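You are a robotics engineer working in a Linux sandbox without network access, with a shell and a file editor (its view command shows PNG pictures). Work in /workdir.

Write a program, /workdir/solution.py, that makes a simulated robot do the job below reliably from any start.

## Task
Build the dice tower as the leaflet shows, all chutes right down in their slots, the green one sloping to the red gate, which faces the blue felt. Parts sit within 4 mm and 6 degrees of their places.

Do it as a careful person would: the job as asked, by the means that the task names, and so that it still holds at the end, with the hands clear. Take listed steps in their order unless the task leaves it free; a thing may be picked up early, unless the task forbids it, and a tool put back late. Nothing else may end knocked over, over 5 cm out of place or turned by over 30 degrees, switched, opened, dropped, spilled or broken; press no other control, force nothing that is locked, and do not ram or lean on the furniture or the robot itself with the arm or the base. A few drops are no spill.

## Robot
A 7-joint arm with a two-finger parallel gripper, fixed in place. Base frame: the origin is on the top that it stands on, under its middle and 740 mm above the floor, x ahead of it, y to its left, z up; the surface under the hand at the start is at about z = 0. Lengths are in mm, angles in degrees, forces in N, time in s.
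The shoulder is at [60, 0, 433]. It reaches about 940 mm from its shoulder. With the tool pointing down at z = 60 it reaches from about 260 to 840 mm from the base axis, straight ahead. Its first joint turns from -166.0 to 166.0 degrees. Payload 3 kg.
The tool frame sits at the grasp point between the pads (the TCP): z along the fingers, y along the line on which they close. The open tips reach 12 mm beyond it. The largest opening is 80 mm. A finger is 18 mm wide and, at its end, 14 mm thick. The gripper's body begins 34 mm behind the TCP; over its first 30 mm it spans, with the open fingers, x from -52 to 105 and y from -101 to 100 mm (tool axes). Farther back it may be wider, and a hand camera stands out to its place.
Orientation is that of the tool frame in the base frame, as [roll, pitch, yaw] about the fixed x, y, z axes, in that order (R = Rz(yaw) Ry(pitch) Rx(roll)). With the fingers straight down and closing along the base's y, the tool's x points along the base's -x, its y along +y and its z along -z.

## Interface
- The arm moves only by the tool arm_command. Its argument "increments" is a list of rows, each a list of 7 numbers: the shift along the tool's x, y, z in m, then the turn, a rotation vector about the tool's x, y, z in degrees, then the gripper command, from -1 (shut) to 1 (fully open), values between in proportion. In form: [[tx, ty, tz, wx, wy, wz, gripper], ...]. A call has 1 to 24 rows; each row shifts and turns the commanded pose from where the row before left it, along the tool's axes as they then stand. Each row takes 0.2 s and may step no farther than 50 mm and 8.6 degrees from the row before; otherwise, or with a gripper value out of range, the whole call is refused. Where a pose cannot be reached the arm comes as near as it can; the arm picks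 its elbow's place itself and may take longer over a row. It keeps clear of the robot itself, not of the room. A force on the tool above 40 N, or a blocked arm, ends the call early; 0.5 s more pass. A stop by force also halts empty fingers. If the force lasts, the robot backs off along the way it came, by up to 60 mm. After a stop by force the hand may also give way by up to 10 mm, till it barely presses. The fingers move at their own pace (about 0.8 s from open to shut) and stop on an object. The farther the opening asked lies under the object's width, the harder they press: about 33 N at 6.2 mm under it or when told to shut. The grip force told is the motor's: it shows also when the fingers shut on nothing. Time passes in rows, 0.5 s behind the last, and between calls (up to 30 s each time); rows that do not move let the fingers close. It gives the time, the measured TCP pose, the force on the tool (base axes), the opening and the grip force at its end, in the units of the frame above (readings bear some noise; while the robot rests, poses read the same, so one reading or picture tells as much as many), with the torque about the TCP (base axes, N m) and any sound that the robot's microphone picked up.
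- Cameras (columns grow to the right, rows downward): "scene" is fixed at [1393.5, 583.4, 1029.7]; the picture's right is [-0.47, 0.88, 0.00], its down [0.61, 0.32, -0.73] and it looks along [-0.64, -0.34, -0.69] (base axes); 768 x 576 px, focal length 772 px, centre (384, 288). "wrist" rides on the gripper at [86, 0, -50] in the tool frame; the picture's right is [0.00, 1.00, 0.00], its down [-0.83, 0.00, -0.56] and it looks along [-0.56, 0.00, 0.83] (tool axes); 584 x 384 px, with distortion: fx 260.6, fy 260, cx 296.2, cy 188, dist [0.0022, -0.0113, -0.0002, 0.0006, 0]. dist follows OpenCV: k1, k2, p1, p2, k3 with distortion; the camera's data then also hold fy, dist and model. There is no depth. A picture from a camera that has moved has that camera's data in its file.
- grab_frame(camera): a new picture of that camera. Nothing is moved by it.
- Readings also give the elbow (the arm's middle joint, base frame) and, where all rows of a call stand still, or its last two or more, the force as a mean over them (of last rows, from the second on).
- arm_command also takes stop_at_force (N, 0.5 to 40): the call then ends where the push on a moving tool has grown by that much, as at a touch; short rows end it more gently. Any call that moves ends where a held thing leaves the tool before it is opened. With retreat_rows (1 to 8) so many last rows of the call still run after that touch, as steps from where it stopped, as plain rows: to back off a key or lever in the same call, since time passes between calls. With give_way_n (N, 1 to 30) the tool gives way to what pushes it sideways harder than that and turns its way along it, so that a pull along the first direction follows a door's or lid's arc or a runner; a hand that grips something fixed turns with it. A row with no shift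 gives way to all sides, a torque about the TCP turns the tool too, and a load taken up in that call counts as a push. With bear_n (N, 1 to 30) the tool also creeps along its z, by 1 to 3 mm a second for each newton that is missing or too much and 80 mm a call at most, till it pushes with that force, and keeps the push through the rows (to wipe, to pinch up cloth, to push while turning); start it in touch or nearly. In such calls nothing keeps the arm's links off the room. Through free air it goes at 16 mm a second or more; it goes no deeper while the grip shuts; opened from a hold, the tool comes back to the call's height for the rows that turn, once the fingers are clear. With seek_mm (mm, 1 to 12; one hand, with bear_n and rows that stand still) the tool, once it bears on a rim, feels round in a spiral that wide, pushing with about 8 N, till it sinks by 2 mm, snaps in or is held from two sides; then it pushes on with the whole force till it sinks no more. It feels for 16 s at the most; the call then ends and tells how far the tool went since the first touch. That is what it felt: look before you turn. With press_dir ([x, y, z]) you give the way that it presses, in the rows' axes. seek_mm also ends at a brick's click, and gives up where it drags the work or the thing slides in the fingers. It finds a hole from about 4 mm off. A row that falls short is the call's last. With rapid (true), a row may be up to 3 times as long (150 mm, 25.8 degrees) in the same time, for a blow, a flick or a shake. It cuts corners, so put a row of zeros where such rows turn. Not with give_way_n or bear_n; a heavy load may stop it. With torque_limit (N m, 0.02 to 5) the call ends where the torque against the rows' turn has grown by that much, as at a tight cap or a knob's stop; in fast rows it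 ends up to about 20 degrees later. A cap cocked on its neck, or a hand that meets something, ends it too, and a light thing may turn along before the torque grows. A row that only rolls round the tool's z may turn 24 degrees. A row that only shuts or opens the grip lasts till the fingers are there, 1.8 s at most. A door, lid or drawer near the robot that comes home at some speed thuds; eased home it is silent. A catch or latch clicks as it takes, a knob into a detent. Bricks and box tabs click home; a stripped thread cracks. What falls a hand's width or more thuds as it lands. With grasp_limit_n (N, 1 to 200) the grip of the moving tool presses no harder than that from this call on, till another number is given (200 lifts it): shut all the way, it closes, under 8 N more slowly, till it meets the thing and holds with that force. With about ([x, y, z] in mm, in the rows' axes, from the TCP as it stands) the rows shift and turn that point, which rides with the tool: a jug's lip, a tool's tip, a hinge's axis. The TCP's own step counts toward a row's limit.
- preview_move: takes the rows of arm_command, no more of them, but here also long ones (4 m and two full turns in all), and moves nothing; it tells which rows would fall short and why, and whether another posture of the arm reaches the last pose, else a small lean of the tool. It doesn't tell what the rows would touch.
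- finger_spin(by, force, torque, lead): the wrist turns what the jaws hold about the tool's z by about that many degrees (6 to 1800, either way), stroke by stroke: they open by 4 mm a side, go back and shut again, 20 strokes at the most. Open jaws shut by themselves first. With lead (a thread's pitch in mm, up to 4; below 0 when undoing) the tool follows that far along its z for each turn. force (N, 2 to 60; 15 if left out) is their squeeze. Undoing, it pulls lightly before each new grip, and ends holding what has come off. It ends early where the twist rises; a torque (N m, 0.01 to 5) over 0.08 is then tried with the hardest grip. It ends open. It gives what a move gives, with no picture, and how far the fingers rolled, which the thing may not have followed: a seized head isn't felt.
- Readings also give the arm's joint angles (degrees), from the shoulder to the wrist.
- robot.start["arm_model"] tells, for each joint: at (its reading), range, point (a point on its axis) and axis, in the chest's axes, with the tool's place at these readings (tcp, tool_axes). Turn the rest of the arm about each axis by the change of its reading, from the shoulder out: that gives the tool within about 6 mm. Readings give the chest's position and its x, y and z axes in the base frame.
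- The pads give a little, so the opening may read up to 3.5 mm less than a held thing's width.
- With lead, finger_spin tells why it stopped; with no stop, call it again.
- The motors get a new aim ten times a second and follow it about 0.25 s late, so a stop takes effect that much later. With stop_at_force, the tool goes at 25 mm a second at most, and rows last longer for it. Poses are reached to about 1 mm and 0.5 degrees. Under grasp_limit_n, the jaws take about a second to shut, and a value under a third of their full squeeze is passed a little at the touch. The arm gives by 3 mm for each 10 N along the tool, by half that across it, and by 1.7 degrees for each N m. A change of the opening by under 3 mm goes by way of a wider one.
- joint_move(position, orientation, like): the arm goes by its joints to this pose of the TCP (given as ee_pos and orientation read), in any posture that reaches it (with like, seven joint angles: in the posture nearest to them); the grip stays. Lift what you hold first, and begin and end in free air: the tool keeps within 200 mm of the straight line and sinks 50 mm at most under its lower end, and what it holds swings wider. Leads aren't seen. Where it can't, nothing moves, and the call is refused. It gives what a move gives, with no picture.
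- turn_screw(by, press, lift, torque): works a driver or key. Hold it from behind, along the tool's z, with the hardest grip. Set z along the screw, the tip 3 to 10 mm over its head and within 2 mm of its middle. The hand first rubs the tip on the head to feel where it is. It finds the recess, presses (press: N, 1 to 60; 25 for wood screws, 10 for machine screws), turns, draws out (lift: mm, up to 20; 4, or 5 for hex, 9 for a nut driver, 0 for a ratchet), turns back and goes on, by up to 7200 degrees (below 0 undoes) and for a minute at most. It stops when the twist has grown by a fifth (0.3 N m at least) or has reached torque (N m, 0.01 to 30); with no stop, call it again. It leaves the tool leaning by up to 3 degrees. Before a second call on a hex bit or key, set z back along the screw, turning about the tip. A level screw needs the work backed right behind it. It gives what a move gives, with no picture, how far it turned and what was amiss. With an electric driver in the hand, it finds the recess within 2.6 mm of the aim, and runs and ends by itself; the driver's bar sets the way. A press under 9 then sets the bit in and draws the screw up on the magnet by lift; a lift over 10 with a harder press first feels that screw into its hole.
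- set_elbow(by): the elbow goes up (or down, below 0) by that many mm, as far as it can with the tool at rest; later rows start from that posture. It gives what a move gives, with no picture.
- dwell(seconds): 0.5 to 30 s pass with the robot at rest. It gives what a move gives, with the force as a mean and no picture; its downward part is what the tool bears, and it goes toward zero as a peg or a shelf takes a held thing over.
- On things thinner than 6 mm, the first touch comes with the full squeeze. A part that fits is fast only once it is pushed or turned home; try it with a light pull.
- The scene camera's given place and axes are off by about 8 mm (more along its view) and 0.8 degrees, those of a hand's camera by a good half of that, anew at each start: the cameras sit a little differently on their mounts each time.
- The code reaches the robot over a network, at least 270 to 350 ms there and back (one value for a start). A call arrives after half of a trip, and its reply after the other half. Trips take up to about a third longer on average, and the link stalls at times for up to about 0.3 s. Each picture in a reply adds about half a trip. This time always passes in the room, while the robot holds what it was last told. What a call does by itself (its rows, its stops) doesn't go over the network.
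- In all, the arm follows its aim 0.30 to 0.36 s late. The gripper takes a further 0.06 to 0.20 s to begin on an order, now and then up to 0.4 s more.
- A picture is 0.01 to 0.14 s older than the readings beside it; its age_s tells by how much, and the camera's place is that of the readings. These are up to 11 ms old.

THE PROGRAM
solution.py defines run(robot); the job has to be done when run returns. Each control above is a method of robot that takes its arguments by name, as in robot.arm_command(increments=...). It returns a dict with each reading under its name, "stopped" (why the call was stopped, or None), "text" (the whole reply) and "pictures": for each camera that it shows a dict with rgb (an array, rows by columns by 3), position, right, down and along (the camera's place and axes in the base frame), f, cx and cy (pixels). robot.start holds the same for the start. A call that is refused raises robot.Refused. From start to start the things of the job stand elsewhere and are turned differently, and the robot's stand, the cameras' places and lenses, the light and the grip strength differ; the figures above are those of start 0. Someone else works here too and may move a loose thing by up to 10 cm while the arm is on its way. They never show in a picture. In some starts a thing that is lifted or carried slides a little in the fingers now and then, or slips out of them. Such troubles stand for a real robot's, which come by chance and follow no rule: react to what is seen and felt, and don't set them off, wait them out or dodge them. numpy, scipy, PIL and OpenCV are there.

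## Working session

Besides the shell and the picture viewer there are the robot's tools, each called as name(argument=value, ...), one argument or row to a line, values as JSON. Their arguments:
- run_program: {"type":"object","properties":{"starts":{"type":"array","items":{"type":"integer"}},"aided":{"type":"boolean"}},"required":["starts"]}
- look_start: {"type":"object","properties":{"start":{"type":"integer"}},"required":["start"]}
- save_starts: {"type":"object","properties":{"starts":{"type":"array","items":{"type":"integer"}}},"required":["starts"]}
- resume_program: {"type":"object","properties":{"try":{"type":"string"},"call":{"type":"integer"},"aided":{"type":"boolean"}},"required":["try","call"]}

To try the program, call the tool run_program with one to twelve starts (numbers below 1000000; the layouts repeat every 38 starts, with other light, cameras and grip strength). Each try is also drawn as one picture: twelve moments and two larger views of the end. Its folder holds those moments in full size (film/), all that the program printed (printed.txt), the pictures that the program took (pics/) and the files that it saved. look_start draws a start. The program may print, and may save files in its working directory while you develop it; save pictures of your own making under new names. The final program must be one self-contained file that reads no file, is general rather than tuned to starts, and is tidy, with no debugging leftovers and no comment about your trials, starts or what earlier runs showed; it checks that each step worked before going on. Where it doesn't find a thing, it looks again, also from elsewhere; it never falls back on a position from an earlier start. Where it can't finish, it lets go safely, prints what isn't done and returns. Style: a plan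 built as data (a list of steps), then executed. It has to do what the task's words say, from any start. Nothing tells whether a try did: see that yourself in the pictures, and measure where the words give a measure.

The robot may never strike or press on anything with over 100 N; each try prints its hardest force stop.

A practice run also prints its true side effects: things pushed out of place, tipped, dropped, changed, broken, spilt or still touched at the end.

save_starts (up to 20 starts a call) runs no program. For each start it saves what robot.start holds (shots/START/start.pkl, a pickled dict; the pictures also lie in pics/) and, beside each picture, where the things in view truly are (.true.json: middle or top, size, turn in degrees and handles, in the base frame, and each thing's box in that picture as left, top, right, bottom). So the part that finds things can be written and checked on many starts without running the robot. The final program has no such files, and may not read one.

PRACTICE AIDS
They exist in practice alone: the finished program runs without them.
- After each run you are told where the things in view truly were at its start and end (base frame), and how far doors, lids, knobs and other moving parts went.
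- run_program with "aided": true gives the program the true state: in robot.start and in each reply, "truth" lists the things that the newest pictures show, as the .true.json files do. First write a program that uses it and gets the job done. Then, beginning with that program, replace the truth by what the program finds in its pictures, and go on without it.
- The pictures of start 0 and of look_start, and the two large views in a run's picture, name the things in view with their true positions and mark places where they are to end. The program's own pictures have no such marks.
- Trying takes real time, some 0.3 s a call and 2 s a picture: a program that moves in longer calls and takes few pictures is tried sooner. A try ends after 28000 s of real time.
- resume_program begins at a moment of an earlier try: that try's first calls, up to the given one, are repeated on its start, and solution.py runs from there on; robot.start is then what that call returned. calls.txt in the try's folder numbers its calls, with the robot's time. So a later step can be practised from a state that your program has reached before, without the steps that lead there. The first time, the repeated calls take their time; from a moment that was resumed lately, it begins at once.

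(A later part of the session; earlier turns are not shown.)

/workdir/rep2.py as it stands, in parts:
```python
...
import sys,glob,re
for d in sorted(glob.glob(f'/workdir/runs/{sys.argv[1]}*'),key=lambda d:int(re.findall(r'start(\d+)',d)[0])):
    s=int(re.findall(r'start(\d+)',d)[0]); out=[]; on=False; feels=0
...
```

run_program(
  starts=[200,201,202,203,204,205,206,207,208,209,210,211],
)

```text
start 200: the program ran to its end; ended at 693 s after 260 calls; force stops 0; side effects: none; picture: runs/028_start200/film.png
truly, at the start (base frame, mm): tower base middle [503.0, 157.0, 14.0], turned -89.0 degrees; long chute middle [329.0, -29.0, 42.0], turned 43.0 degrees; short chute middle [376.0, -80.0, 29.0], turned 43.0 degrees; short chute middle [424.0, -132.0, 29.0], turned 43.0 degrees; slotted side wall middle [343.0, -206.0, 95.0], turned 43.0 degrees; slotted side wall middle [296.0, -155.0, 95.0], turned -137.0 degrees; blue end wall middle [706.0, 324.0, 95.0], turned 50.0 degrees; red gate wall middle [760.0, 279.0, 95.0], turned 50.0 degrees; tower crown middle [663.0, 384.0, 23.0], turned 63.0 degrees; tower chute tray middle [339.0, -121.0, 13.0], turned 43.0 degrees
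truly, at the end (base frame, mm): tower base middle [503.0, 157.0, 14.0], turned -89.0 degrees; long chute middle [502.0, 213.0, 58.0], turned 1.0 degrees; short chute middle [502.0, 201.0, 114.0], turned 1.0 degrees; short chute middle [502.0, 223.0, 155.0], turned -179.0 degrees; slotted side wall middle [533.0, 212.0, 96.0], turned -89.0 degrees; slotted side wall middle [471.0, 211.0, 96.0], turned -89.0 degrees; blue end wall middle [706.0, 324.0, 95.0], turned 50.0 degrees; red gate wall middle [613.0, 1.0, 13.0], turned 29.0 degrees; tower crown middle [663.0, 384.0, 23.0], turned 63.0 degrees; tower chute tray middle [339.0, -121.0, 13.0], turned 43.0 degrees; tower wall tray middle [746.0, 362.0, 13.0], turned 50.0 degrees
Trying to stand the red gate wall: the arm was stopped (the held thing left the tool; the commanded pose is now the measured one).
Trying to stand the red gate wall: the arm was stopped (the held thing left the tool; the commanded pose is now the measured one).
Trying to stand the red gate wall: there is nowhere to put the red wall.
Trying to stand the red gate wall: there is nowhere to put the red wall.
Trying to stand the red gate wall: there is nowhere to put the red wall.
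Trying to stand the red gate wall: there is nowhere to put the red wall.
Trying to stand the red gate wall: there is nowhere to put the red wall.
Not done: stand the red gate wall, stand the blue wall, put on the crown.

start 201: the program ran to its end; ended at 1804 s after 790 calls; force stops 0; side effects: none; picture: runs/028_start201/film.png
truly, at the start (base frame, mm): tower base middle [434.0, -340.0, 14.0], turned -129.0 degrees; long chute middle [184.0, -293.0, 42.0], turned 11.0 degrees; short chute middle [197.0, -362.0, 29.0], turned 11.0 degrees; short chute middle [211.0, -430.0, 29.0], turned 11.0 degrees; slotted side wall middle [103.0, -451.0, 95.0], turned 11.0 degrees; slotted side wall middle [89.0, -383.0, 95.0], turned -169.0 degrees; blue end wall middle [755.0, -359.0, 95.0], turned -7.0 degrees; red gate wall middle [746.0, -428.0, 95.0], turned -7.0 degrees; tower crown middle [612.0, -481.0, 15.0], turned 177.0 degrees; tower chute tray middle [144.0, -377.0, 13.0], turned 11.0 degrees; dice tower leaflet middle [503.0, -70.0, 133.0], turned -9.0 degrees
truly, at the end (base frame, mm): tower base middle [448.0, -352.0, 14.0], turned -129.0 degrees; long chute middle [484.0, -308.0, 58.0], turned -39.0 degrees; short chute middle [476.0, -318.0, 114.0], turned -39.0 degrees; short chute middle [490.0, -301.0, 155.0], turned 141.0 degrees; slotted side wall middle [507.0, -328.0, 96.0], turned -129.0 degrees; slotted side wall middle [459.0, -290.0, 96.0], turned -129.0 degrees; blue end wall middle [502.0, -285.0, 96.0], turned -39.0 degrees; red gate wall middle [463.0, -333.0, 96.0], turned -39.0 degrees; tower crown middle [612.0, -481.0, 15.0], turned 177.0 degrees; dice tower leaflet middle [503.0, -70.0, 133.0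], turned -9.0 degrees; tower chute tray middle [144.0, -377.0, 13.0], turned 11.0 degrees
Trying to put on the crown: the crown does not stand ready.
Trying to put on the crown: cannot find the crown.
Trying to put on the crown: cannot find the crown.
Trying to put on the crown: cannot find the crown.
Trying to put on the crown: cannot find the crown.
Trying to put on the crown: cannot find the crown.
Trying to put on the crown: cannot find the crown.
Not done: put on the crown.

start 202: the program ran to its end; ended at 779 s after 346 calls; force stops 0; side effects: none; picture: runs/028_start202/film.png
truly, at the start (base frame, mm): tower base middle [446.0, 357.0, 14.0], turned 11.0 degrees; long chute middle [757.0, 238.0, 42.0], turned -155.0 degrees; short chute middle [727.0, 302.0, 29.0], turned -155.0 degrees; short chute middle [698.0, 365.0, 29.0], turned -155.0 degrees; slotted side wall middle [798.0, 411.0, 95.0], turned -155.0 degrees; slotted side wall middle [827.0, 348.0, 95.0], turned 25.0 degrees; blue end wall middle [186.0, 317.0, 95.0], turned -172.0 degrees; red gate wall middle [177.0, 386.0, 95.0], turned -172.0 degrees; tower crown middle [74.0, 334.0, 23.0], turned -149.0 degrees; dice tower leaflet middle [460.0, 20.0, 133.0], turned 174.0 degrees
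truly, at the end (base frame, mm): tower base middle [446.0, 358.0, 14.0], turned -29.0 degrees; long chute middle [397.0, 385.0, 58.0], turned -119.0 degrees; short chute middle [407.0, 379.0, 114.0], turned -119.0 degrees; short chute middle [389.0, 390.0, 155.0], turned -119.0 degrees; slotted side wall middle [413.0, 411.0, 96.0], turned -29.0 degrees; slotted side wall middle [383.0, 358.0, 96.0], turned -29.0 degrees; blue end wall middle [371.0, 399.0, 96.0], turned -119.0 degrees; red gate wall middle [425.0, 369.0, 96.0], turned -119.0 degrees; tower crown middle [398.0, 384.0, 188.0], turned 151.0 degrees; tower wall tray middle [131.0, 314.0, 13.0], turned -172.0 degrees; dice tower leaflet middle [460.0, 20.0, 133.0], turned 174.0 degrees
Trying to stand the blue wall: the arm was stopped (the held thing left the tool; the commanded pose is now the measured one).
The dice tower is built.

start 203: the program ran to its end; ended at 674 s after 305 calls; force stops 0; side effects: none; picture: runs/028_start203/film.png
truly, at the start (base frame, mm): tower base middle [439.0, 334.0, 14.0], turned 63.0 degrees; long chute middle [737.0, 238.0, 42.0], turned -173.0 degrees; short chute middle [728.0, 308.0, 29.0], turned -173.0 degrees; short chute middle [719.0, 377.0, 29.0], turned -173.0 degrees; slotted side wall middle [828.0, 391.0, 95.0], turned -173.0 degrees; slotted side wall middle [837.0, 322.0, 95.0], turned 7.0 degrees; blue end wall middle [201.0, 332.0, 95.0], turned 175.0 degrees; red gate wall middle [207.0, 402.0, 95.0], turned 175.0 degrees; tower crown middle [89.0, 366.0, 23.0], turned -173.0 degrees; dice tower leaflet middle [453.0, 23.0, 133.0], turned 173.0 degrees
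truly, at the end (base frame, mm): tower base middle [448.0, 351.0, 14.0], turned 76.0 degrees; long chute middle [434.0, 296.0, 58.0], turned 166.0 degrees; short chute middle [437.0, 308.0, 114.0], turned 166.0 degrees; short chute middle [433.0, 287.0, 155.0], turned 166.0 degrees; slotted side wall middle [405.0, 305.0, 96.0], turned 76.0 degrees; slotted side wall middle [464.0, 290.0, 96.0], turned 76.0 degrees; blue end wall middle [427.0, 268.0, 96.0], turned 166.0 degrees; red gate wall middle [442.0, 327.0, 96.0], turned 166.0 degrees; tower crown middle [435.0, 298.0, 188.0], turned 166.0 degrees; dice tower leaflet middle [453.0, 23.0, 133.0], turned 173.0 degrees; tower wall tray middle [147.0, 341.0, 13.0], turned 175.0 degrees; tower chute tray middle [782.0, 318.0, 13.0], turned -173.0 degrees
The dice tower is built.

start 204: the program ran to its end; ended at 618 s after 287 calls; force stops 0; side effects: none; picture: runs/028_start204/film.png
truly, at the start (base frame, mm): tower base middle [443.0, 380.0, 14.0], turned 122.0 degrees; long chute middle [741.0, 243.0, 42.0], turned -171.0 degrees; short chute middle [730.0, 312.0, 29.0], turned -171.0 degrees; short chute middle [719.0, 381.0, 29.0], turned -171.0 degrees; slotted side wall middle [827.0, 399.0, 95.0], turned -171.0 degrees; slotted side wall middle [839.0, 330.0, 95.0], turned 9.0 degrees; blue end wall middle [208.0, 333.0, 95.0], turned -173.0 degrees; red gate wall middle [200.0, 402.0, 95.0], turned -173.0 degrees; tower crown middle [106.0, 316.0, 23.0], turned -152.0 degrees; tower wall tray middle [153.0, 331.0, 13.0], turned -173.0 degrees
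truly, at the end (base frame, mm): tower base middle [443.0, 381.0, 14.0], turned 122.0 degrees; long chute middle [472.0, 333.0, 58.0], turned -148.0 degrees; short chute middle [467.0, 344.0, 114.0], turned -148.0 degrees; short chute middle [478.0, 325.0, 155.0], turned -148.0 degrees; slotted side wall middle [446.0, 318.0, 96.0], turned 122.0 degrees; slotted side wall middle [498.0, 351.0, 96.0], turned 122.0 degrees; blue end wall middle [488.0, 308.0, 96.0], turned -148.0 degrees; red gate wall middle [456.0, 360.0, 96.0], turned -148.0 degrees; tower crown middle [472.0, 334.0, 188.0], turned 122.0 degrees; tower chute tray middle [783.0, 328.0, 13.0], turned -171.0 degrees; dice tower leaflet middle [468.0, 7.0, 133.0], turned 165.0 degrees; tower wall tray middle [153.0, 331.0, 13.0], turned -173.0 degrees
The dice tower is built.

start 205: the program ran to its end; ended at 647 s after 306 calls; force stops 0; side effects: none; picture: runs/028_start205/film.png
truly, at the start (base frame, mm): tower base middle [557.0, 173.0, 14.0], turned -86.0 degrees; long chute middle [303.0, 17.0, 42.0], turned 41.0 degrees; short chute middle [349.0, -35.0, 29.0], turned 41.0 degrees; short chute middle [395.0, -88.0, 29.0], turned 41.0 degrees; slotted side wall middle [312.0, -160.0, 95.0], turned 41.0 degrees; slotted side wall middle [266.0, -108.0, 95.0], turned -139.0 degrees; blue end wall middle [700.0, 338.0, 95.0], turned 55.0 degrees; red gate wall middle [757.0, 298.0, 95.0], turned 55.0 degrees; tower crown middle [798.0, 396.0, 23.0], turned 14.0 degrees; dice tower leaflet middle [288.0, 374.0, 133.0], turned 41.0 degrees
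truly, at the end (base frame, mm): tower base middle [557.0, 173.0, 14.0], turned -86.0 degrees; long chute middle [553.0, 229.0, 58.0], turned 4.0 degrees; short chute middle [553.0, 218.0, 114.0], turned 4.0 degrees; short chute middle [551.0, 239.0, 155.0], turned 4.0 degrees; slotted side wall middle [583.0, 230.0, 96.0], turned -86.0 degrees; slotted side wall middle [522.0, 226.0, 96.0], turned -86.0 degrees; blue end wall middle [551.0, 259.0, 96.0], turned 4.0 degrees; red gate wall middle [555.0, 198.0, 96.0], turned 4.0 degrees; tower crown middle [552.0, 228.0, 188.0], turned 4.0 degrees; tower wall tray middle [735.0, 380.0, 13.0], turned 55.0 degrees; dice tower leaflet middle [288.0, 374.0, 133.0], turned 41.0 degrees; tower chute tray middle [310.0, -75.0, 13.0], turned 41.0 degrees
The dice tower is built.

start 206: the program ran to its end; ended at 666 s after 304 calls; force stops 0; side effects: none; picture: runs/028_start206/film.png
truly, at the start (base frame, mm): tower base middle [445.0, 299.0, 14.0], turned 84.0 degrees; long chute middle [313.0, 127.0, 42.0], turned 38.0 degrees; short chute middle [356.0, 71.0, 29.0], turned 38.0 degrees; short chute middle [399.0, 16.0, 29.0], turned 38.0 degrees; slotted side wall middle [312.0, -51.0, 95.0], turned 38.0 degrees; slotted side wall middle [269.0, 4.0, 95.0], turned -142.0 degrees; blue end wall middle [688.0, 439.0, 95.0], turned 39.0 degrees; red gate wall middle [732.0, 385.0, 95.0], turned 39.0 degrees; tower crown middle [643.0, 233.0, 15.0], turned -44.0 degrees; dice tower leaflet middle [276.0, 472.0, 133.0], turned 42.0 degrees; tower chute tray middle [316.0, 34.0, 13.0], turned 38.0 degrees
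truly, at the end (base frame, mm): tower base middle [445.0, 299.0, 14.0], turned 84.0 degrees; long chute middle [440.0, 243.0, 58.0], turned -6.0 degrees; short chute middle [440.0, 255.0, 114.0], turned -6.0 degrees; short chute middle [438.0, 234.0, 155.0], turned -6.0 degrees; slotted side wall middle [409.0, 248.0, 96.0], turned 84.0 degrees; slotted side wall middle [470.0, 241.0, 96.0], turned 83.0 degrees; blue end wall middle [436.0, 214.0, 96.0], turned -6.0 degrees; red gate wall middle [443.0, 275.0, 96.0], turned -6.0 degrees; tower crown middle [439.0, 245.0, 188.0], turned -6.0 degrees; dice tower leaflet middle [276.0, 472.0, 133.0], turned 42.0 degrees; tower chute tray middle [315.0, 34.0, 13.0], turned 38.0 degrees; tower wall tray middle [733.0, 470.0, 13.0], turned 39.0 degrees
The dice tower is built.

start 207: the program ran to its end; ended at 3119 s after 901 calls; force stops 0; side effects: none; picture: runs/028_start207/film.png
truly, at the start (base frame, mm): tower base middle [547.0, 115.0, 14.0], turned 83.0 degrees; long chute middle [304.0, 29.0, 42.0], turned 43.0 degrees; short chute middle [352.0, -22.0, 29.0], turned 43.0 degrees; short chute middle [400.0, -73.0, 29.0], turned 43.0 degrees; slotted side wall middle [320.0, -148.0, 95.0], turned 43.0 degrees; slotted side wall middle [272.0, -98.0, 95.0], turned -137.0 degrees; blue end wall middle [749.0, 315.0, 95.0], turned 63.0 degrees; red gate wall middle [812.0, 283.0, 95.0], turned 63.0 degrees; tower crown middle [778.0, 436.0, 23.0], turned -97.0 degrees; tower chute tray middle [315.0, -63.0, 13.0], turned 43.0 degrees
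truly, at the end (base frame, mm): tower base middle [539.0, 127.0, 14.0], turned 78.0 degrees; long chute middle [528.0, 72.0, 58.0], turned -12.0 degrees; short chute middle [529.0, 84.0, 114.0], turned -12.0 degrees; short chute middle [525.0, 63.0, 155.0], turned -12.0 degrees; slotted side wall middle [497.0, 79.0, 96.0], turned 78.0 degrees; slotted side wall middle [558.0, 67.0, 96.0], turned 78.0 degrees; blue end wall middle [541.0, 26.0, 86.0], turned -12.0 degrees; red gate wall middle [534.0, 103.0, 96.0], turned -12.0 degrees; tower crown middle [778.0, 436.0, 23.0], turned -97.0 degrees; tower chute tray middle [317.0, -66.0, 13.0], turned 43.0 degrees; dice tower leaflet middle [317.0, 332.0, 133.0], turned 52.0 degrees
Trying to stand the blue wall: the blue wall has slipped out.
Trying to stand the blue wall: the arm was stopped (the held thing left the tool; the commanded pose is now the measured one).
Trying to stand the blue wall: the blue wall does not go in.
Trying to stand the blue wall: the blue wall does not go in.
Trying to stand the blue wall: the blue wall does not go in.
Trying to stand the blue wall: the blue wall does not go in.
Trying to stand the blue wall: the blue wall does not go in.
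Not done: stand the blue wall, put on the crown.

start 208: the program ran to its end; ended at 668 s after 308 calls; force stops 0; side effects: none; picture: runs/028_start208/film.png
truly, at the start (base frame, mm): tower base middle [529.0, 232.0, 14.0], turned 143.0 degrees; long chute middle [293.0, 119.0, 42.0], turned 55.0 degrees; short chute middle [351.0, 78.0, 29.0], turned 55.0 degrees; short chute middle [408.0, 38.0, 29.0], turned 55.0 degrees; slotted side wall middle [344.0, -52.0, 95.0], turned 55.0 degrees; slotted side wall middle [287.0, -12.0, 95.0], turned -125.0 degrees; blue end wall middle [681.0, 422.0, 95.0], turned 60.0 degrees; red gate wall middle [742.0, 387.0, 95.0], turned 60.0 degrees; tower crown middle [630.0, 465.0, 23.0], turned 134.0 degrees; dice tower leaflet middle [288.0, 489.0, 133.0], turned 32.0 degrees; tower wall tray middle [713.0, 467.0, 13.0], turned 60.0 degrees
truly, at the end (base frame, mm): tower base middle [528.0, 232.0, 14.0], turned 143.0 degrees; long chute middle [572.0, 197.0, 58.0], turned 52.0 degrees; short chute middle [563.0, 205.0, 114.0], turned 52.0 degrees; short chute middle [581.0, 193.0, 155.0], turned 52.0 degrees; slotted side wall middle [553.0, 174.0, 96.0], turned 142.0 degrees; slotted side wall middle [591.0, 223.0, 96.0], turned 142.0 degrees; blue end wall middle [596.0, 180.0, 96.0], turned 53.0 degrees; red gate wall middle [547.0, 217.0, 96.0], turned 53.0 degrees; tower crown middle [572.0, 199.0, 188.0], turned 143.0 degrees; tower chute tray middle [322.0, 31.0, 13.0], turned 55.0 degrees; tower wall tray middle [713.0, 467.0, 13.0], turned 60.0 degrees; dice tower leaflet middle [288.0, 489.0, 133.0], turned 32.0 degrees
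The dice tower is built.

start 209: the program ran to its end; ended at 712 s after 324 calls; force stops 0; side effects: none; picture: runs/028_start209/film.png
truly, at the start (base frame, mm): tower base middle [637.0, 121.0, 14.0], turned 154.0 degrees; long chute middle [345.0, -8.0, 42.0], turned 40.0 degrees; short chute middle [389.0, -62.0, 29.0], turned 40.0 degrees; short chute middle [434.0, -116.0, 29.0], turned 40.0 degrees; slotted side wall middle [350.0, -186.0, 95.0], turned 40.0 degrees; slotted side wall middle [305.0, -132.0, 95.0], turned -140.0 degrees; blue end wall middle [757.0, 250.0, 95.0], turned 42.0 degrees; red gate wall middle [804.0, 198.0, 95.0], turned 42.0 degrees; tower crown middle [848.0, 314.0, 23.0], turned 67.0 degrees; tower chute tray middle [350.0, -101.0, 13.0], turned 40.0 degrees
truly, at the end (base frame, mm): tower base middle [637.0, 123.0, 14.0], turned 128.0 degrees; long chute middle [671.0, 79.0, 58.0], turned -142.0 degrees; short chute middle [664.0, 88.0, 114.0], turned 38.0 degrees; short chute middle [677.0, 71.0, 155.0], turned 38.0 degrees; slotted side wall middle [647.0, 61.0, 96.0], turned 128.0 degrees; slotted side wall middle [695.0, 99.0, 96.0], turned 128.0 degrees; blue end wall middle [690.0, 55.0, 96.0], turned 38.0 degrees; red gate wall middle [652.0, 104.0, 96.0], turned 38.0 degrees; tower crown middle [671.0, 80.0, 188.0], turned -52.0 degrees; tower wall tray middle [801.0, 283.0, 13.0], turned 42.0 degrees; dice tower leaflet middle [325.0, 318.0, 133.0], turned 45.0 degrees; tower chute tray middle [351.0, -102.0, 13.0], turned 39.0 degrees
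The dice tower is built.

start 210: the program ran to its end; ended at 633 s after 294 calls; force stops 0; side effects: none; picture: runs/028_start210/film.png
truly, at the start (base frame, mm): tower base middle [422.0, -399.0, 14.0], turned 71.0 degrees; long chute middle [183.0, -301.0, 42.0], turned 4.0 degrees; short chute middle [188.0, -371.0, 29.0], turned 4.0 degrees; short chute middle [193.0, -441.0, 29.0], turned 4.0 degrees; slotted side wall middle [83.0, -449.0, 95.0], turned 4.0 degrees; slotted side wall middle [78.0, -379.0, 95.0], turned -176.0 degrees; blue end wall middle [695.0, -380.0, 95.0], turned 8.0 degrees; red gate wall middle [704.0, -449.0, 95.0], turned 8.0 degrees; tower crown middle [668.0, -312.0, 23.0], turned 7.0 degrees; dice tower leaflet middle [444.0, -57.0, 133.0], turned 7.0 degrees
truly, at the end (base frame, mm): tower base middle [422.0, -399.0, 14.0], turned 71.0 degrees; long chute middle [404.0, -452.0, 58.0], turned -18.0 degrees; short chute middle [408.0, -441.0, 114.0], turned 162.0 degrees; short chute middle [401.0, -462.0, 155.0], turned -18.0 degrees; slotted side wall middle [375.0, -442.0, 96.0], turned 72.0 degrees; slotted side wall middle [434.0, -461.0, 96.0], turned 71.0 degrees; blue end wall middle [395.0, -480.0, 96.0], turned -19.0 degrees; red gate wall middle [414.0, -422.0, 96.0], turned -19.0 degrees; tower crown middle [405.0, -452.0, 188.0], turned -19.0 degrees; tower chute tray middle [133.0, -381.0, 13.0], turned 4.0 degrees; dice tower leaflet middle [444.0, -57.0, 133.0], turned 7.0 degrees; tower wall tray middle [750.0, -377.0, 13.0], turned 8.0 degrees
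The dice tower is built.

start 211: the program ran to its end; ended at 646 s after 292 calls; force stops 0; side effects: none; picture: runs/028_start211/film.png
truly, at the start (base frame, mm): tower base middle [395.0, 352.0, 14.0], turned 96.0 degrees; long chute middle [622.0, 283.0, 42.0], turned -176.0 degrees; short chute middle [616.0, 353.0, 29.0], turned -176.0 degrees; short chute middle [611.0, 423.0, 29.0], turned -176.0 degrees; slotted side wall middle [721.0, 431.0, 95.0], turned -176.0 degrees; slotted side wall middle [726.0, 361.0, 95.0], turned 4.0 degrees; blue end wall middle [102.0, 327.0, 95.0], turned 177.0 degrees; red gate wall middle [106.0, 397.0, 95.0], turned 177.0 degrees; tower crown middle [6.0, 373.0, 23.0], turned -10.0 degrees; tower wall tray middle [47.0, 335.0, 13.0], turned 177.0 degrees; dice tower leaflet middle [392.0, 6.0, 133.0], turned 174.0 degrees; tower chute tray middle [671.0, 362.0, 13.0], turned -176.0 degrees
truly, at the end (base frame, mm): tower base middle [396.0, 352.0, 14.0], turned 96.0 degrees; long chute middle [402.0, 296.0, 58.0], turned -174.0 degrees; short chute middle [401.0, 308.0, 114.0], turned -174.0 degrees; short chute middle [403.0, 287.0, 155.0], turned 6.0 degrees; slotted side wall middle [371.0, 294.0, 96.0], turned 96.0 degrees; slotted side wall middle [432.0, 300.0, 96.0], turned 96.0 degrees; blue end wall middle [405.0, 267.0, 96.0], turned -174.0 degrees; red gate wall middle [398.0, 328.0, 96.0], turned -174.0 degrees; tower crown middle [402.0, 298.0, 188.0], turned -84.0 degrees; dice tower leaflet middle [392.0, 6.0, 133.0], turned 174.0 degrees; tower chute tray middle [671.0, 362.0, 13.0], turned -176.0 degrees; tower wall tray middle [47.0, 335.0, 13.0], turned 177.0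 degrees
The dice tower is built.
```

View /workdir/runs/028_start200/film.png

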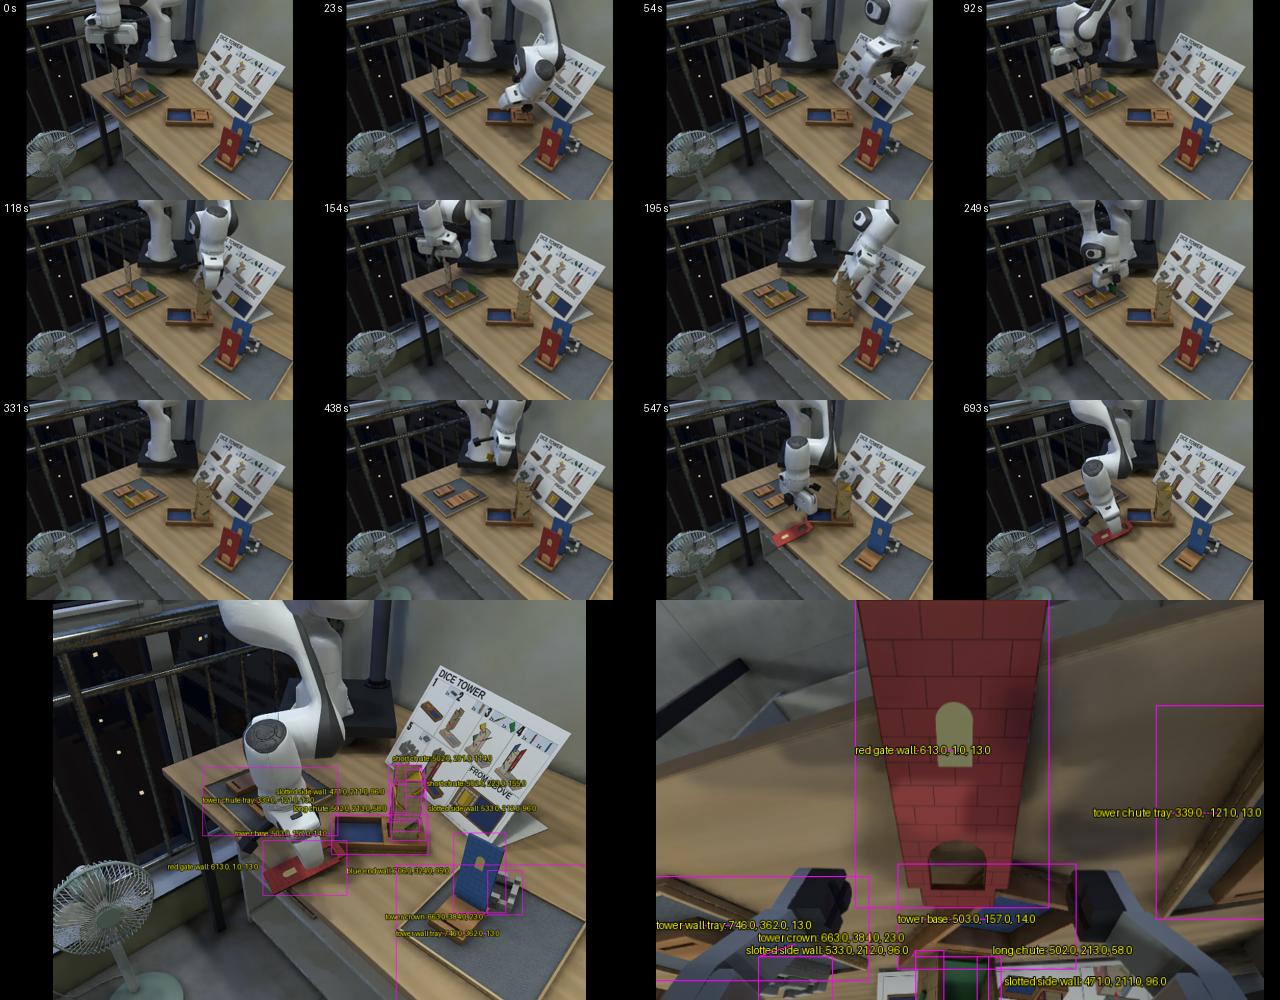

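```bash
cd /workdir && ls runs/028_start200 runs/028_start200/pics | head -30; tail -60 runs/028_start200/calls.txt | cut -c1-220
```

```text
runs/028_start200:
calls.txt
film
film.png
pics
printed.txt
solution.py

runs/028_start200/pics:
000_scene.json
000_scene.png
000_wrist.json
000_wrist.png
005_scene.json
005_scene.png
009_wrist.json
009_wrist.png
013_wrist.json
013_wrist.png
017_wrist.json
017_wrist.png
021_wrist.json
021_wrist.png
024_wrist.json
024_wrist.png
028_wrist.json
028_wrist.png
032_wrist.json
032_wrist.png
037_wrist.json
201 477.3 s arm_command
202 479.9 s arm_command
203 480.2 s grab_frame
204 484.4 s joint_move
205 486.9 s joint_move
206 488.2 s dwell
207 488.6 s grab_frame
208 491.7 s joint_move
209 493.9 s joint_move
210 495.4 s dwell
211 497.6 s arm_command
212 498.0 s grab_frame
213 500.3 s arm_command
214 503.3 s arm_command
215 505.5 s arm_command
216 505.8 s grab_frame
217 508.4 s arm_command
218 510.6 s arm_command
219 511.0 s grab_frame
220 515.4 s joint_move
221 517.8 s joint_move
222 519.1 s dwell
223 520.2 s joint_move
224 521.6 s dwell
225 523.4 s joint_move
226 524.9 s dwell
227 525.2 s grab_frame
228 528.3 s joint_move
229 529.6 s dwell
230 530.0 s grab_frame
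231 536.1 s joint_move
232 537.5 s dwell
233 537.9 s grab_frame
234 540.8 s joint_move
235 542.2 s dwell
236 542.6 s grab_frame
237 547.1 s joint_move
238 548.4 s dwell
239 548.8 s grab_frame
240 573.6 s joint_move
241 575.0 s dwell
242 577.4 s arm_command
243 577.8 s grab_frame
244 580.7 s arm_command
245 585.5 s arm_command
246 586.9 s arm_command
247 588.3 s arm_command
248 590.2 s arm_command
249 590.6 s grab_frame
250 593.2 s arm_command
251 595.5 s arm_command
252 595.9 s grab_frame
253 613.0 s dwell
254 628.9 s dwell
255 644.7 s dwell
256 659.7 s dwell
257 672.3 s dwell
258 688.7 s arm_command
259 690.9 s arm_command
260 692.9 s arm_command
```

```bash
cd /workdir && cat > pv.py <<'EOF'
"""pv.py run n n n : tiles of raw pictures"""
import sys,glob,cv2,numpy as np
d=glob.glob(f'/workdir/runs/{sys.argv[1]}*')[0]; ims=[]
for n in sys.argv[2:]:
    f=glob.glob(f'{d}/pics/{int(n):03d}_*.png')[0]; im=cv2.imread(f)
    im=(255*(im/255)**.75).astype(np.uint8)
    im=im[::-1,::-1].copy() if 'wrist' in f else cv2.resize(im,(584,384))
    cv2.putText(im,n,(5,25),0,.8,(0,255,255),2); ims.append(im)
c=2 if len(ims)<=4 else 3
ims+=[np.zeros_like(ims[0])]*(-len(ims)%c)
cv2.imwrite('/workdir/v/a.jpg',np.vstack([np.hstack(ims[i:i+c]) for i in range(0,len(ims),c)]))
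EOF
python3 pv.py 028_start200 216 219 227 243 249 252; cat runs/028_start200/pics/252_wrist.json
```

```text
Traceback (most recent call last):
  File "/workdir/pv.py", line 5, in <module>
    f=glob.glob(f'{d}/pics/{int(n):03d}_*.png')[0]; im=cv2.imread(f)
      ~~~~~~~~~~~~~~~~~~~~~~~~~~~~~~~~~~~~~~~~~^^^
IndexError: list index out of range
cat: runs/028_start200/pics/252_wrist.json: No such file or directory
```

View /workdir/v/a.jpg

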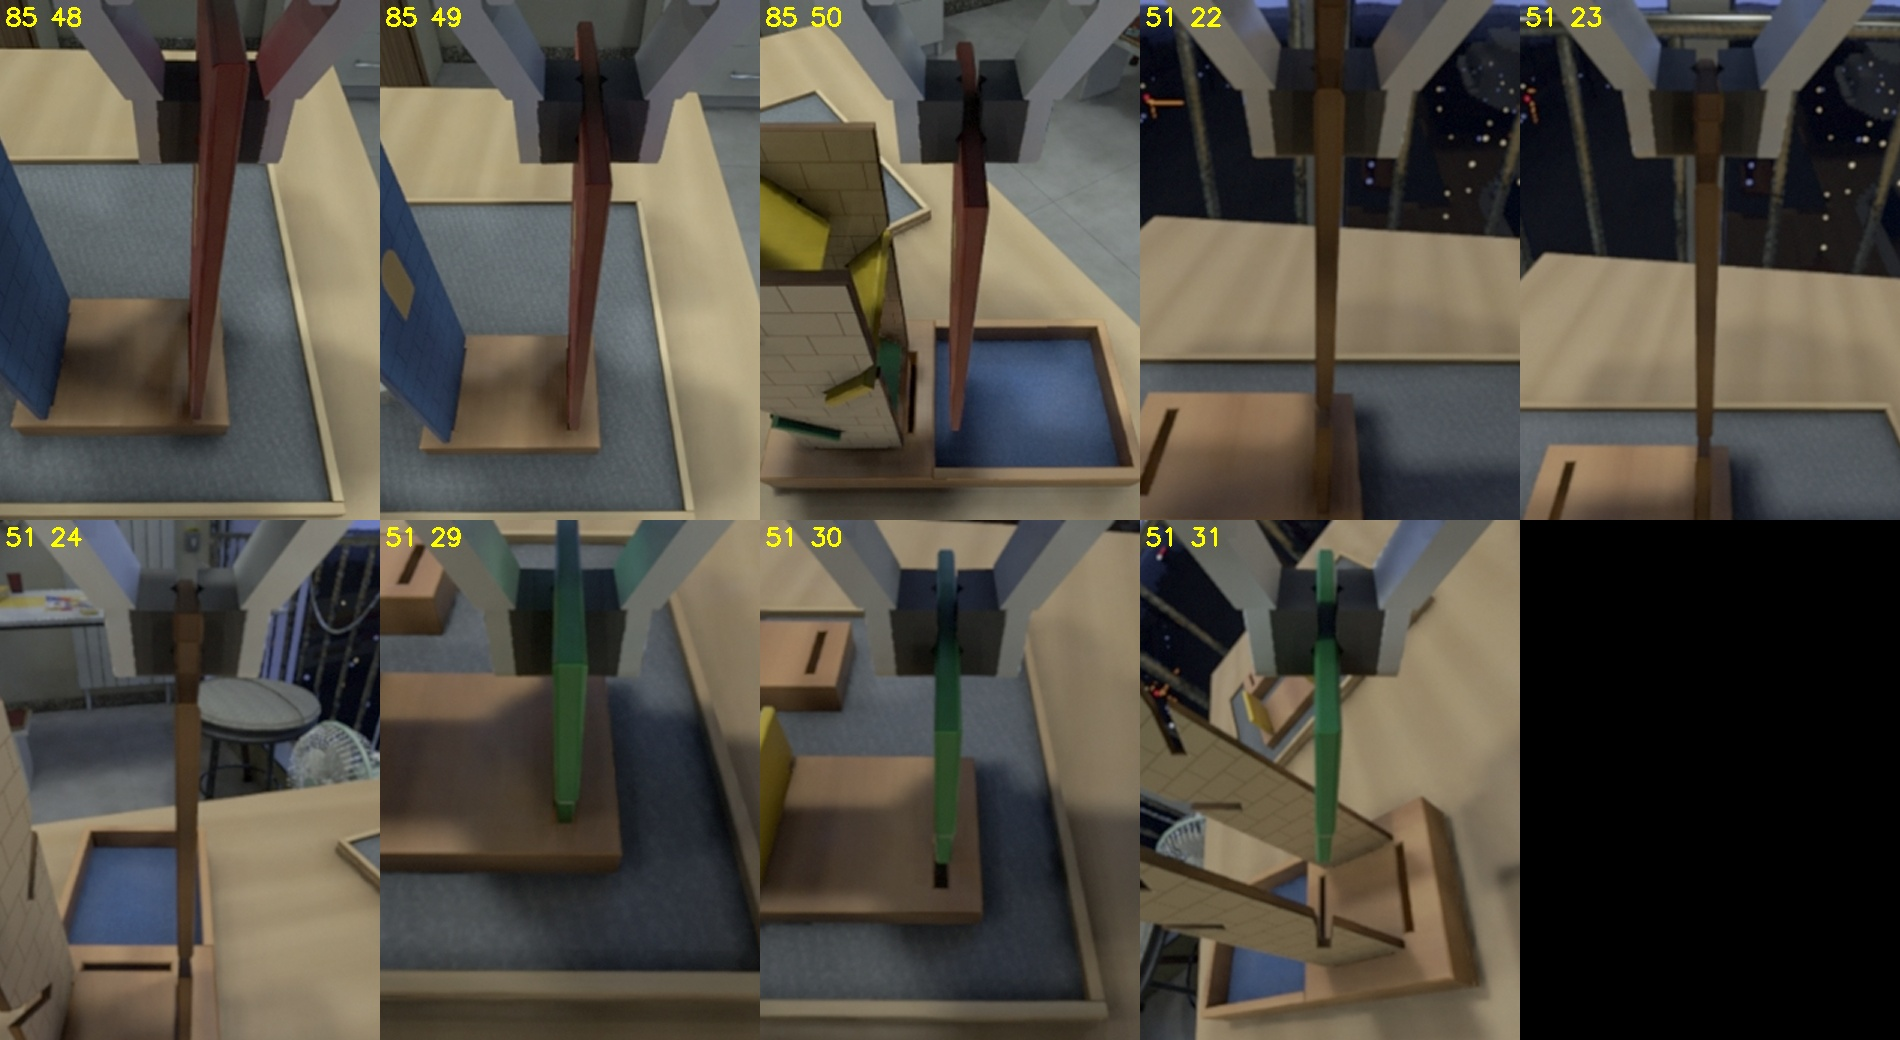

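```bash
cd /workdir && ls runs/028_start200/pics | grep png | tr '\n' ' '; ls runs/028_start200/film; ls runs/028_start207/pics | grep png | tr '\n' ' '; cat runs/028_start200/calls.txt | head -12
```

```text
000_scene.png 000_wrist.png 005_scene.png 009_wrist.png 013_wrist.png 017_wrist.png 021_wrist.png 024_wrist.png 028_wrist.png 032_wrist.png 037_wrist.png 041_wrist.png 049_wrist.png 057_wrist.png 061_wrist.png 069_wrist.png 074_wrist.png 084_wrist.png 088_wrist.png 097_wrist.png 101_wrist.png 105_wrist.png 109_wrist.png 114_wrist.png 124_wrist.png 128_wrist.png 134_wrist.png 141_wrist.png 144_wrist.png 150_wrist.png 155_wrist.png 166_wrist.png 172_wrist.png 177_wrist.png 182_wrist.png 185_wrist.png 188_wrist.png 193_wrist.png 203_wrist.png 206_wrist.png 212_wrist.png 218_wrist.png 221_wrist.png 226_wrist.png 230_wrist.png 241_wrist.png 246_wrist.png 251_wrist.png 255_wrist.png 258_wrist.png 267_wrist.png 270_wrist.png 273_wrist.png 276_wrist.png 280_wrist.png 285_wrist.png 291_wrist.png 294_wrist.png 00_0s.png
01_23s.png
02_54s.png
03_92s.png
04_118s.png
05_154s.png
06_195s.png
07_249s.png
08_331s.png
09_438s.png
10_547s.png
11_693s.png
000_scene.png 000_wrist.png 005_scene.png 009_wrist.png 013_wrist.png 016_wrist.png 020_wrist.png 024_wrist.png 028_wrist.png 032_wrist.png 037_wrist.png 041_wrist.png 050_wrist.png 058_wrist.png 062_wrist.png 068_wrist.png 073_wrist.png 084_wrist.png 088_wrist.png 095_wrist.png 102_wrist.png 106_wrist.png 113_wrist.png 118_wrist.png 127_wrist.png 132_wrist.png 138_wrist.png 142_wrist.png 146_wrist.png 150_wrist.png 155_wrist.png 167_wrist.png 171_wrist.png 177_wrist.png 182_wrist.png 186_wrist.png 191_wrist.png 196_wrist.png 206_wrist.png 212_wrist.png 217_wrist.png 224_wrist.png 227_wrist.png 231_wrist.png 236_wrist.png 246_wrist.png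 250_wrist.png 255_wrist.png 260_wrist.png 263_wrist.png 266_wrist.png 270_wrist.png 279_wrist.png 282_wrist.png 288_wrist.png 294_wrist.png 297_wrist.png 304_wrist.png 310_wrist.png 313_wrist.png 316_wrist.png 320_wrist.png 325_wrist.png 330_wrist.png 336_wrist.png 339_wrist.png 345_wrist.png 348_wrist.png 468_wrist.png 471_wrist.png 591_wrist.png 594_wrist.png 711_wrist.png 714_wrist.png 826_wrist.png 829_wrist.png 945_wrist.png 948_wrist.png 1 2.5 s arm_command
2 4.9 s joint_move
3 6.3 s dwell
4 6.7 s grab_frame
5 17.5 s joint_move
6 19.0 s dwell
7 19.4 s grab_frame
8 22.9 s joint_move
9 24.3 s dwell
10 24.6 s grab_frame
11 27.6 s joint_move
12 29.0 s dwell
```

```bash
cd /workdir && python3 pv.py 028_start200 251 255 258 267 273 280 285 291 294
```

```text
(no output)
```

View /workdir/v/a.jpg

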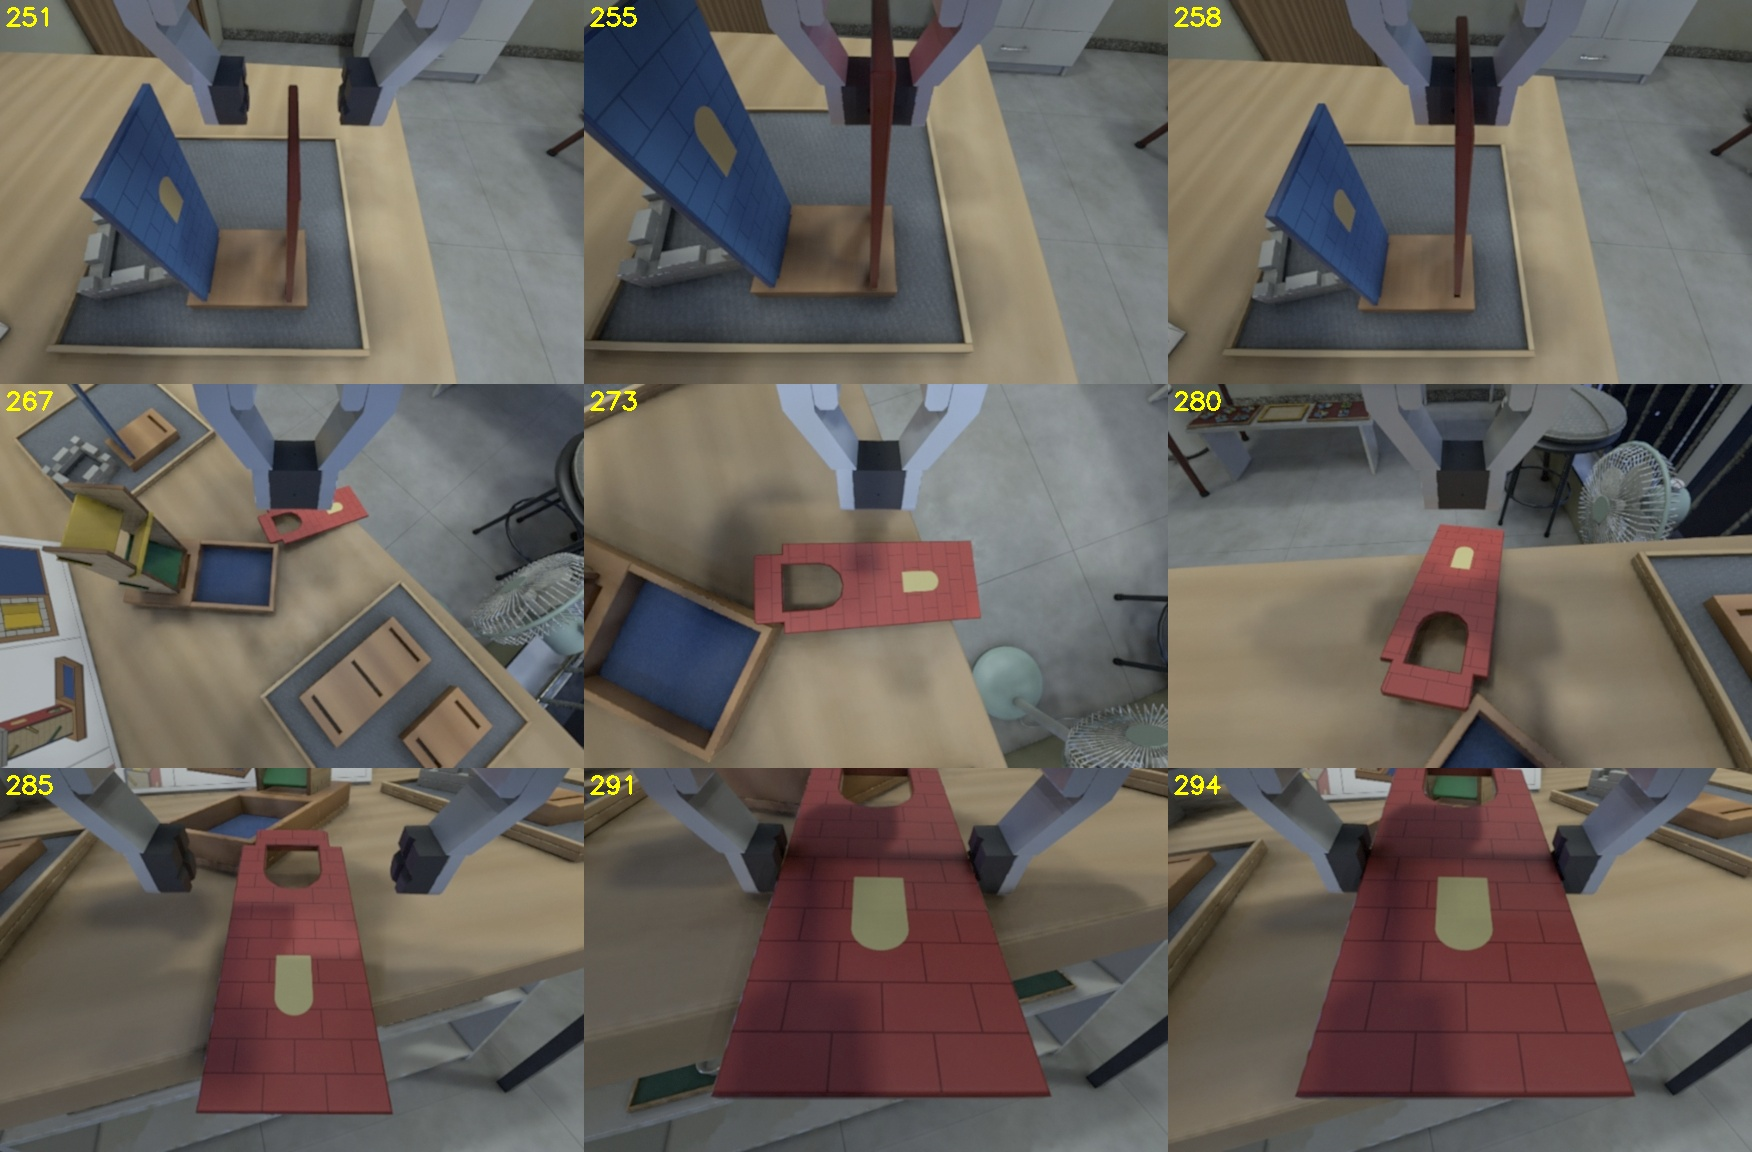

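```bash
cd /workdir && python3 pv.py 028_start207 288 294 297 304 310 313 316 320 325 330 336 339 345 348 468 && python3 -c "
import cv2; im=cv2.imread('v/a.jpg'); cv2.imwrite('v/a.jpg',cv2.resize(im,None,fx=.8,fy=.8))"; sed -n 245,305p runs/028_start207/calls.txt | tr '\n' ';'
```

```text
245 546.0 s arm_command;246 549.1 s arm_command;247 550.6 s arm_command;248 552.0 s arm_command;249 554.3 s arm_command;250 554.6 s grab_frame;251 557.3 s arm_command;252 559.5 s arm_command;253 560.0 s grab_frame;254 565.1 s joint_move;255 567.6 s joint_move;256 569.5 s joint_move;257 571.1 s joint_move;258 572.5 s dwell;259 572.9 s grab_frame;260 574.5 s dwell;261 575.6 s joint_move;262 577.0 s dwell;263 579.6 s joint_move;264 581.0 s dwell;265 581.3 s grab_frame;266 584.6 s joint_move;267 586.0 s dwell;268 586.4 s grab_frame;269 592.0 s joint_move;270 593.4 s dwell;271 593.8 s grab_frame;272 596.0 s joint_move;273 598.1 s joint_move;274 599.5 s dwell;275 599.9 s grab_frame;276 602.7 s joint_move;277 605.7 s joint_move;278 607.1 s dwell;279 607.5 s grab_frame;280 626.2 s joint_move;281 630.5 s joint_move;282 631.8 s dwell;283 634.5 s arm_command;284 634.9 s grab_frame;285 637.7 s arm_command;286 642.2 s arm_command;287 643.8 s arm_command;288 646.1 s arm_command;289 646.5 s grab_frame;290 649.1 s arm_command;291 651.4 s arm_command;292 651.8 s grab_frame;293 664.7 s joint_move;294 667.1 s joint_move;295 670.2 s joint_move;296 671.5 s dwell;297 671.9 s grab_frame;298 678.0 s arm_command;299 679.3 s arm_command;300 679.6 s grab_frame;301 682.8 s arm_command;302 685.5 s arm_command;303 689.5 s arm_command;304 693.8 s arm_command;305 697.1 s arm_command;
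```

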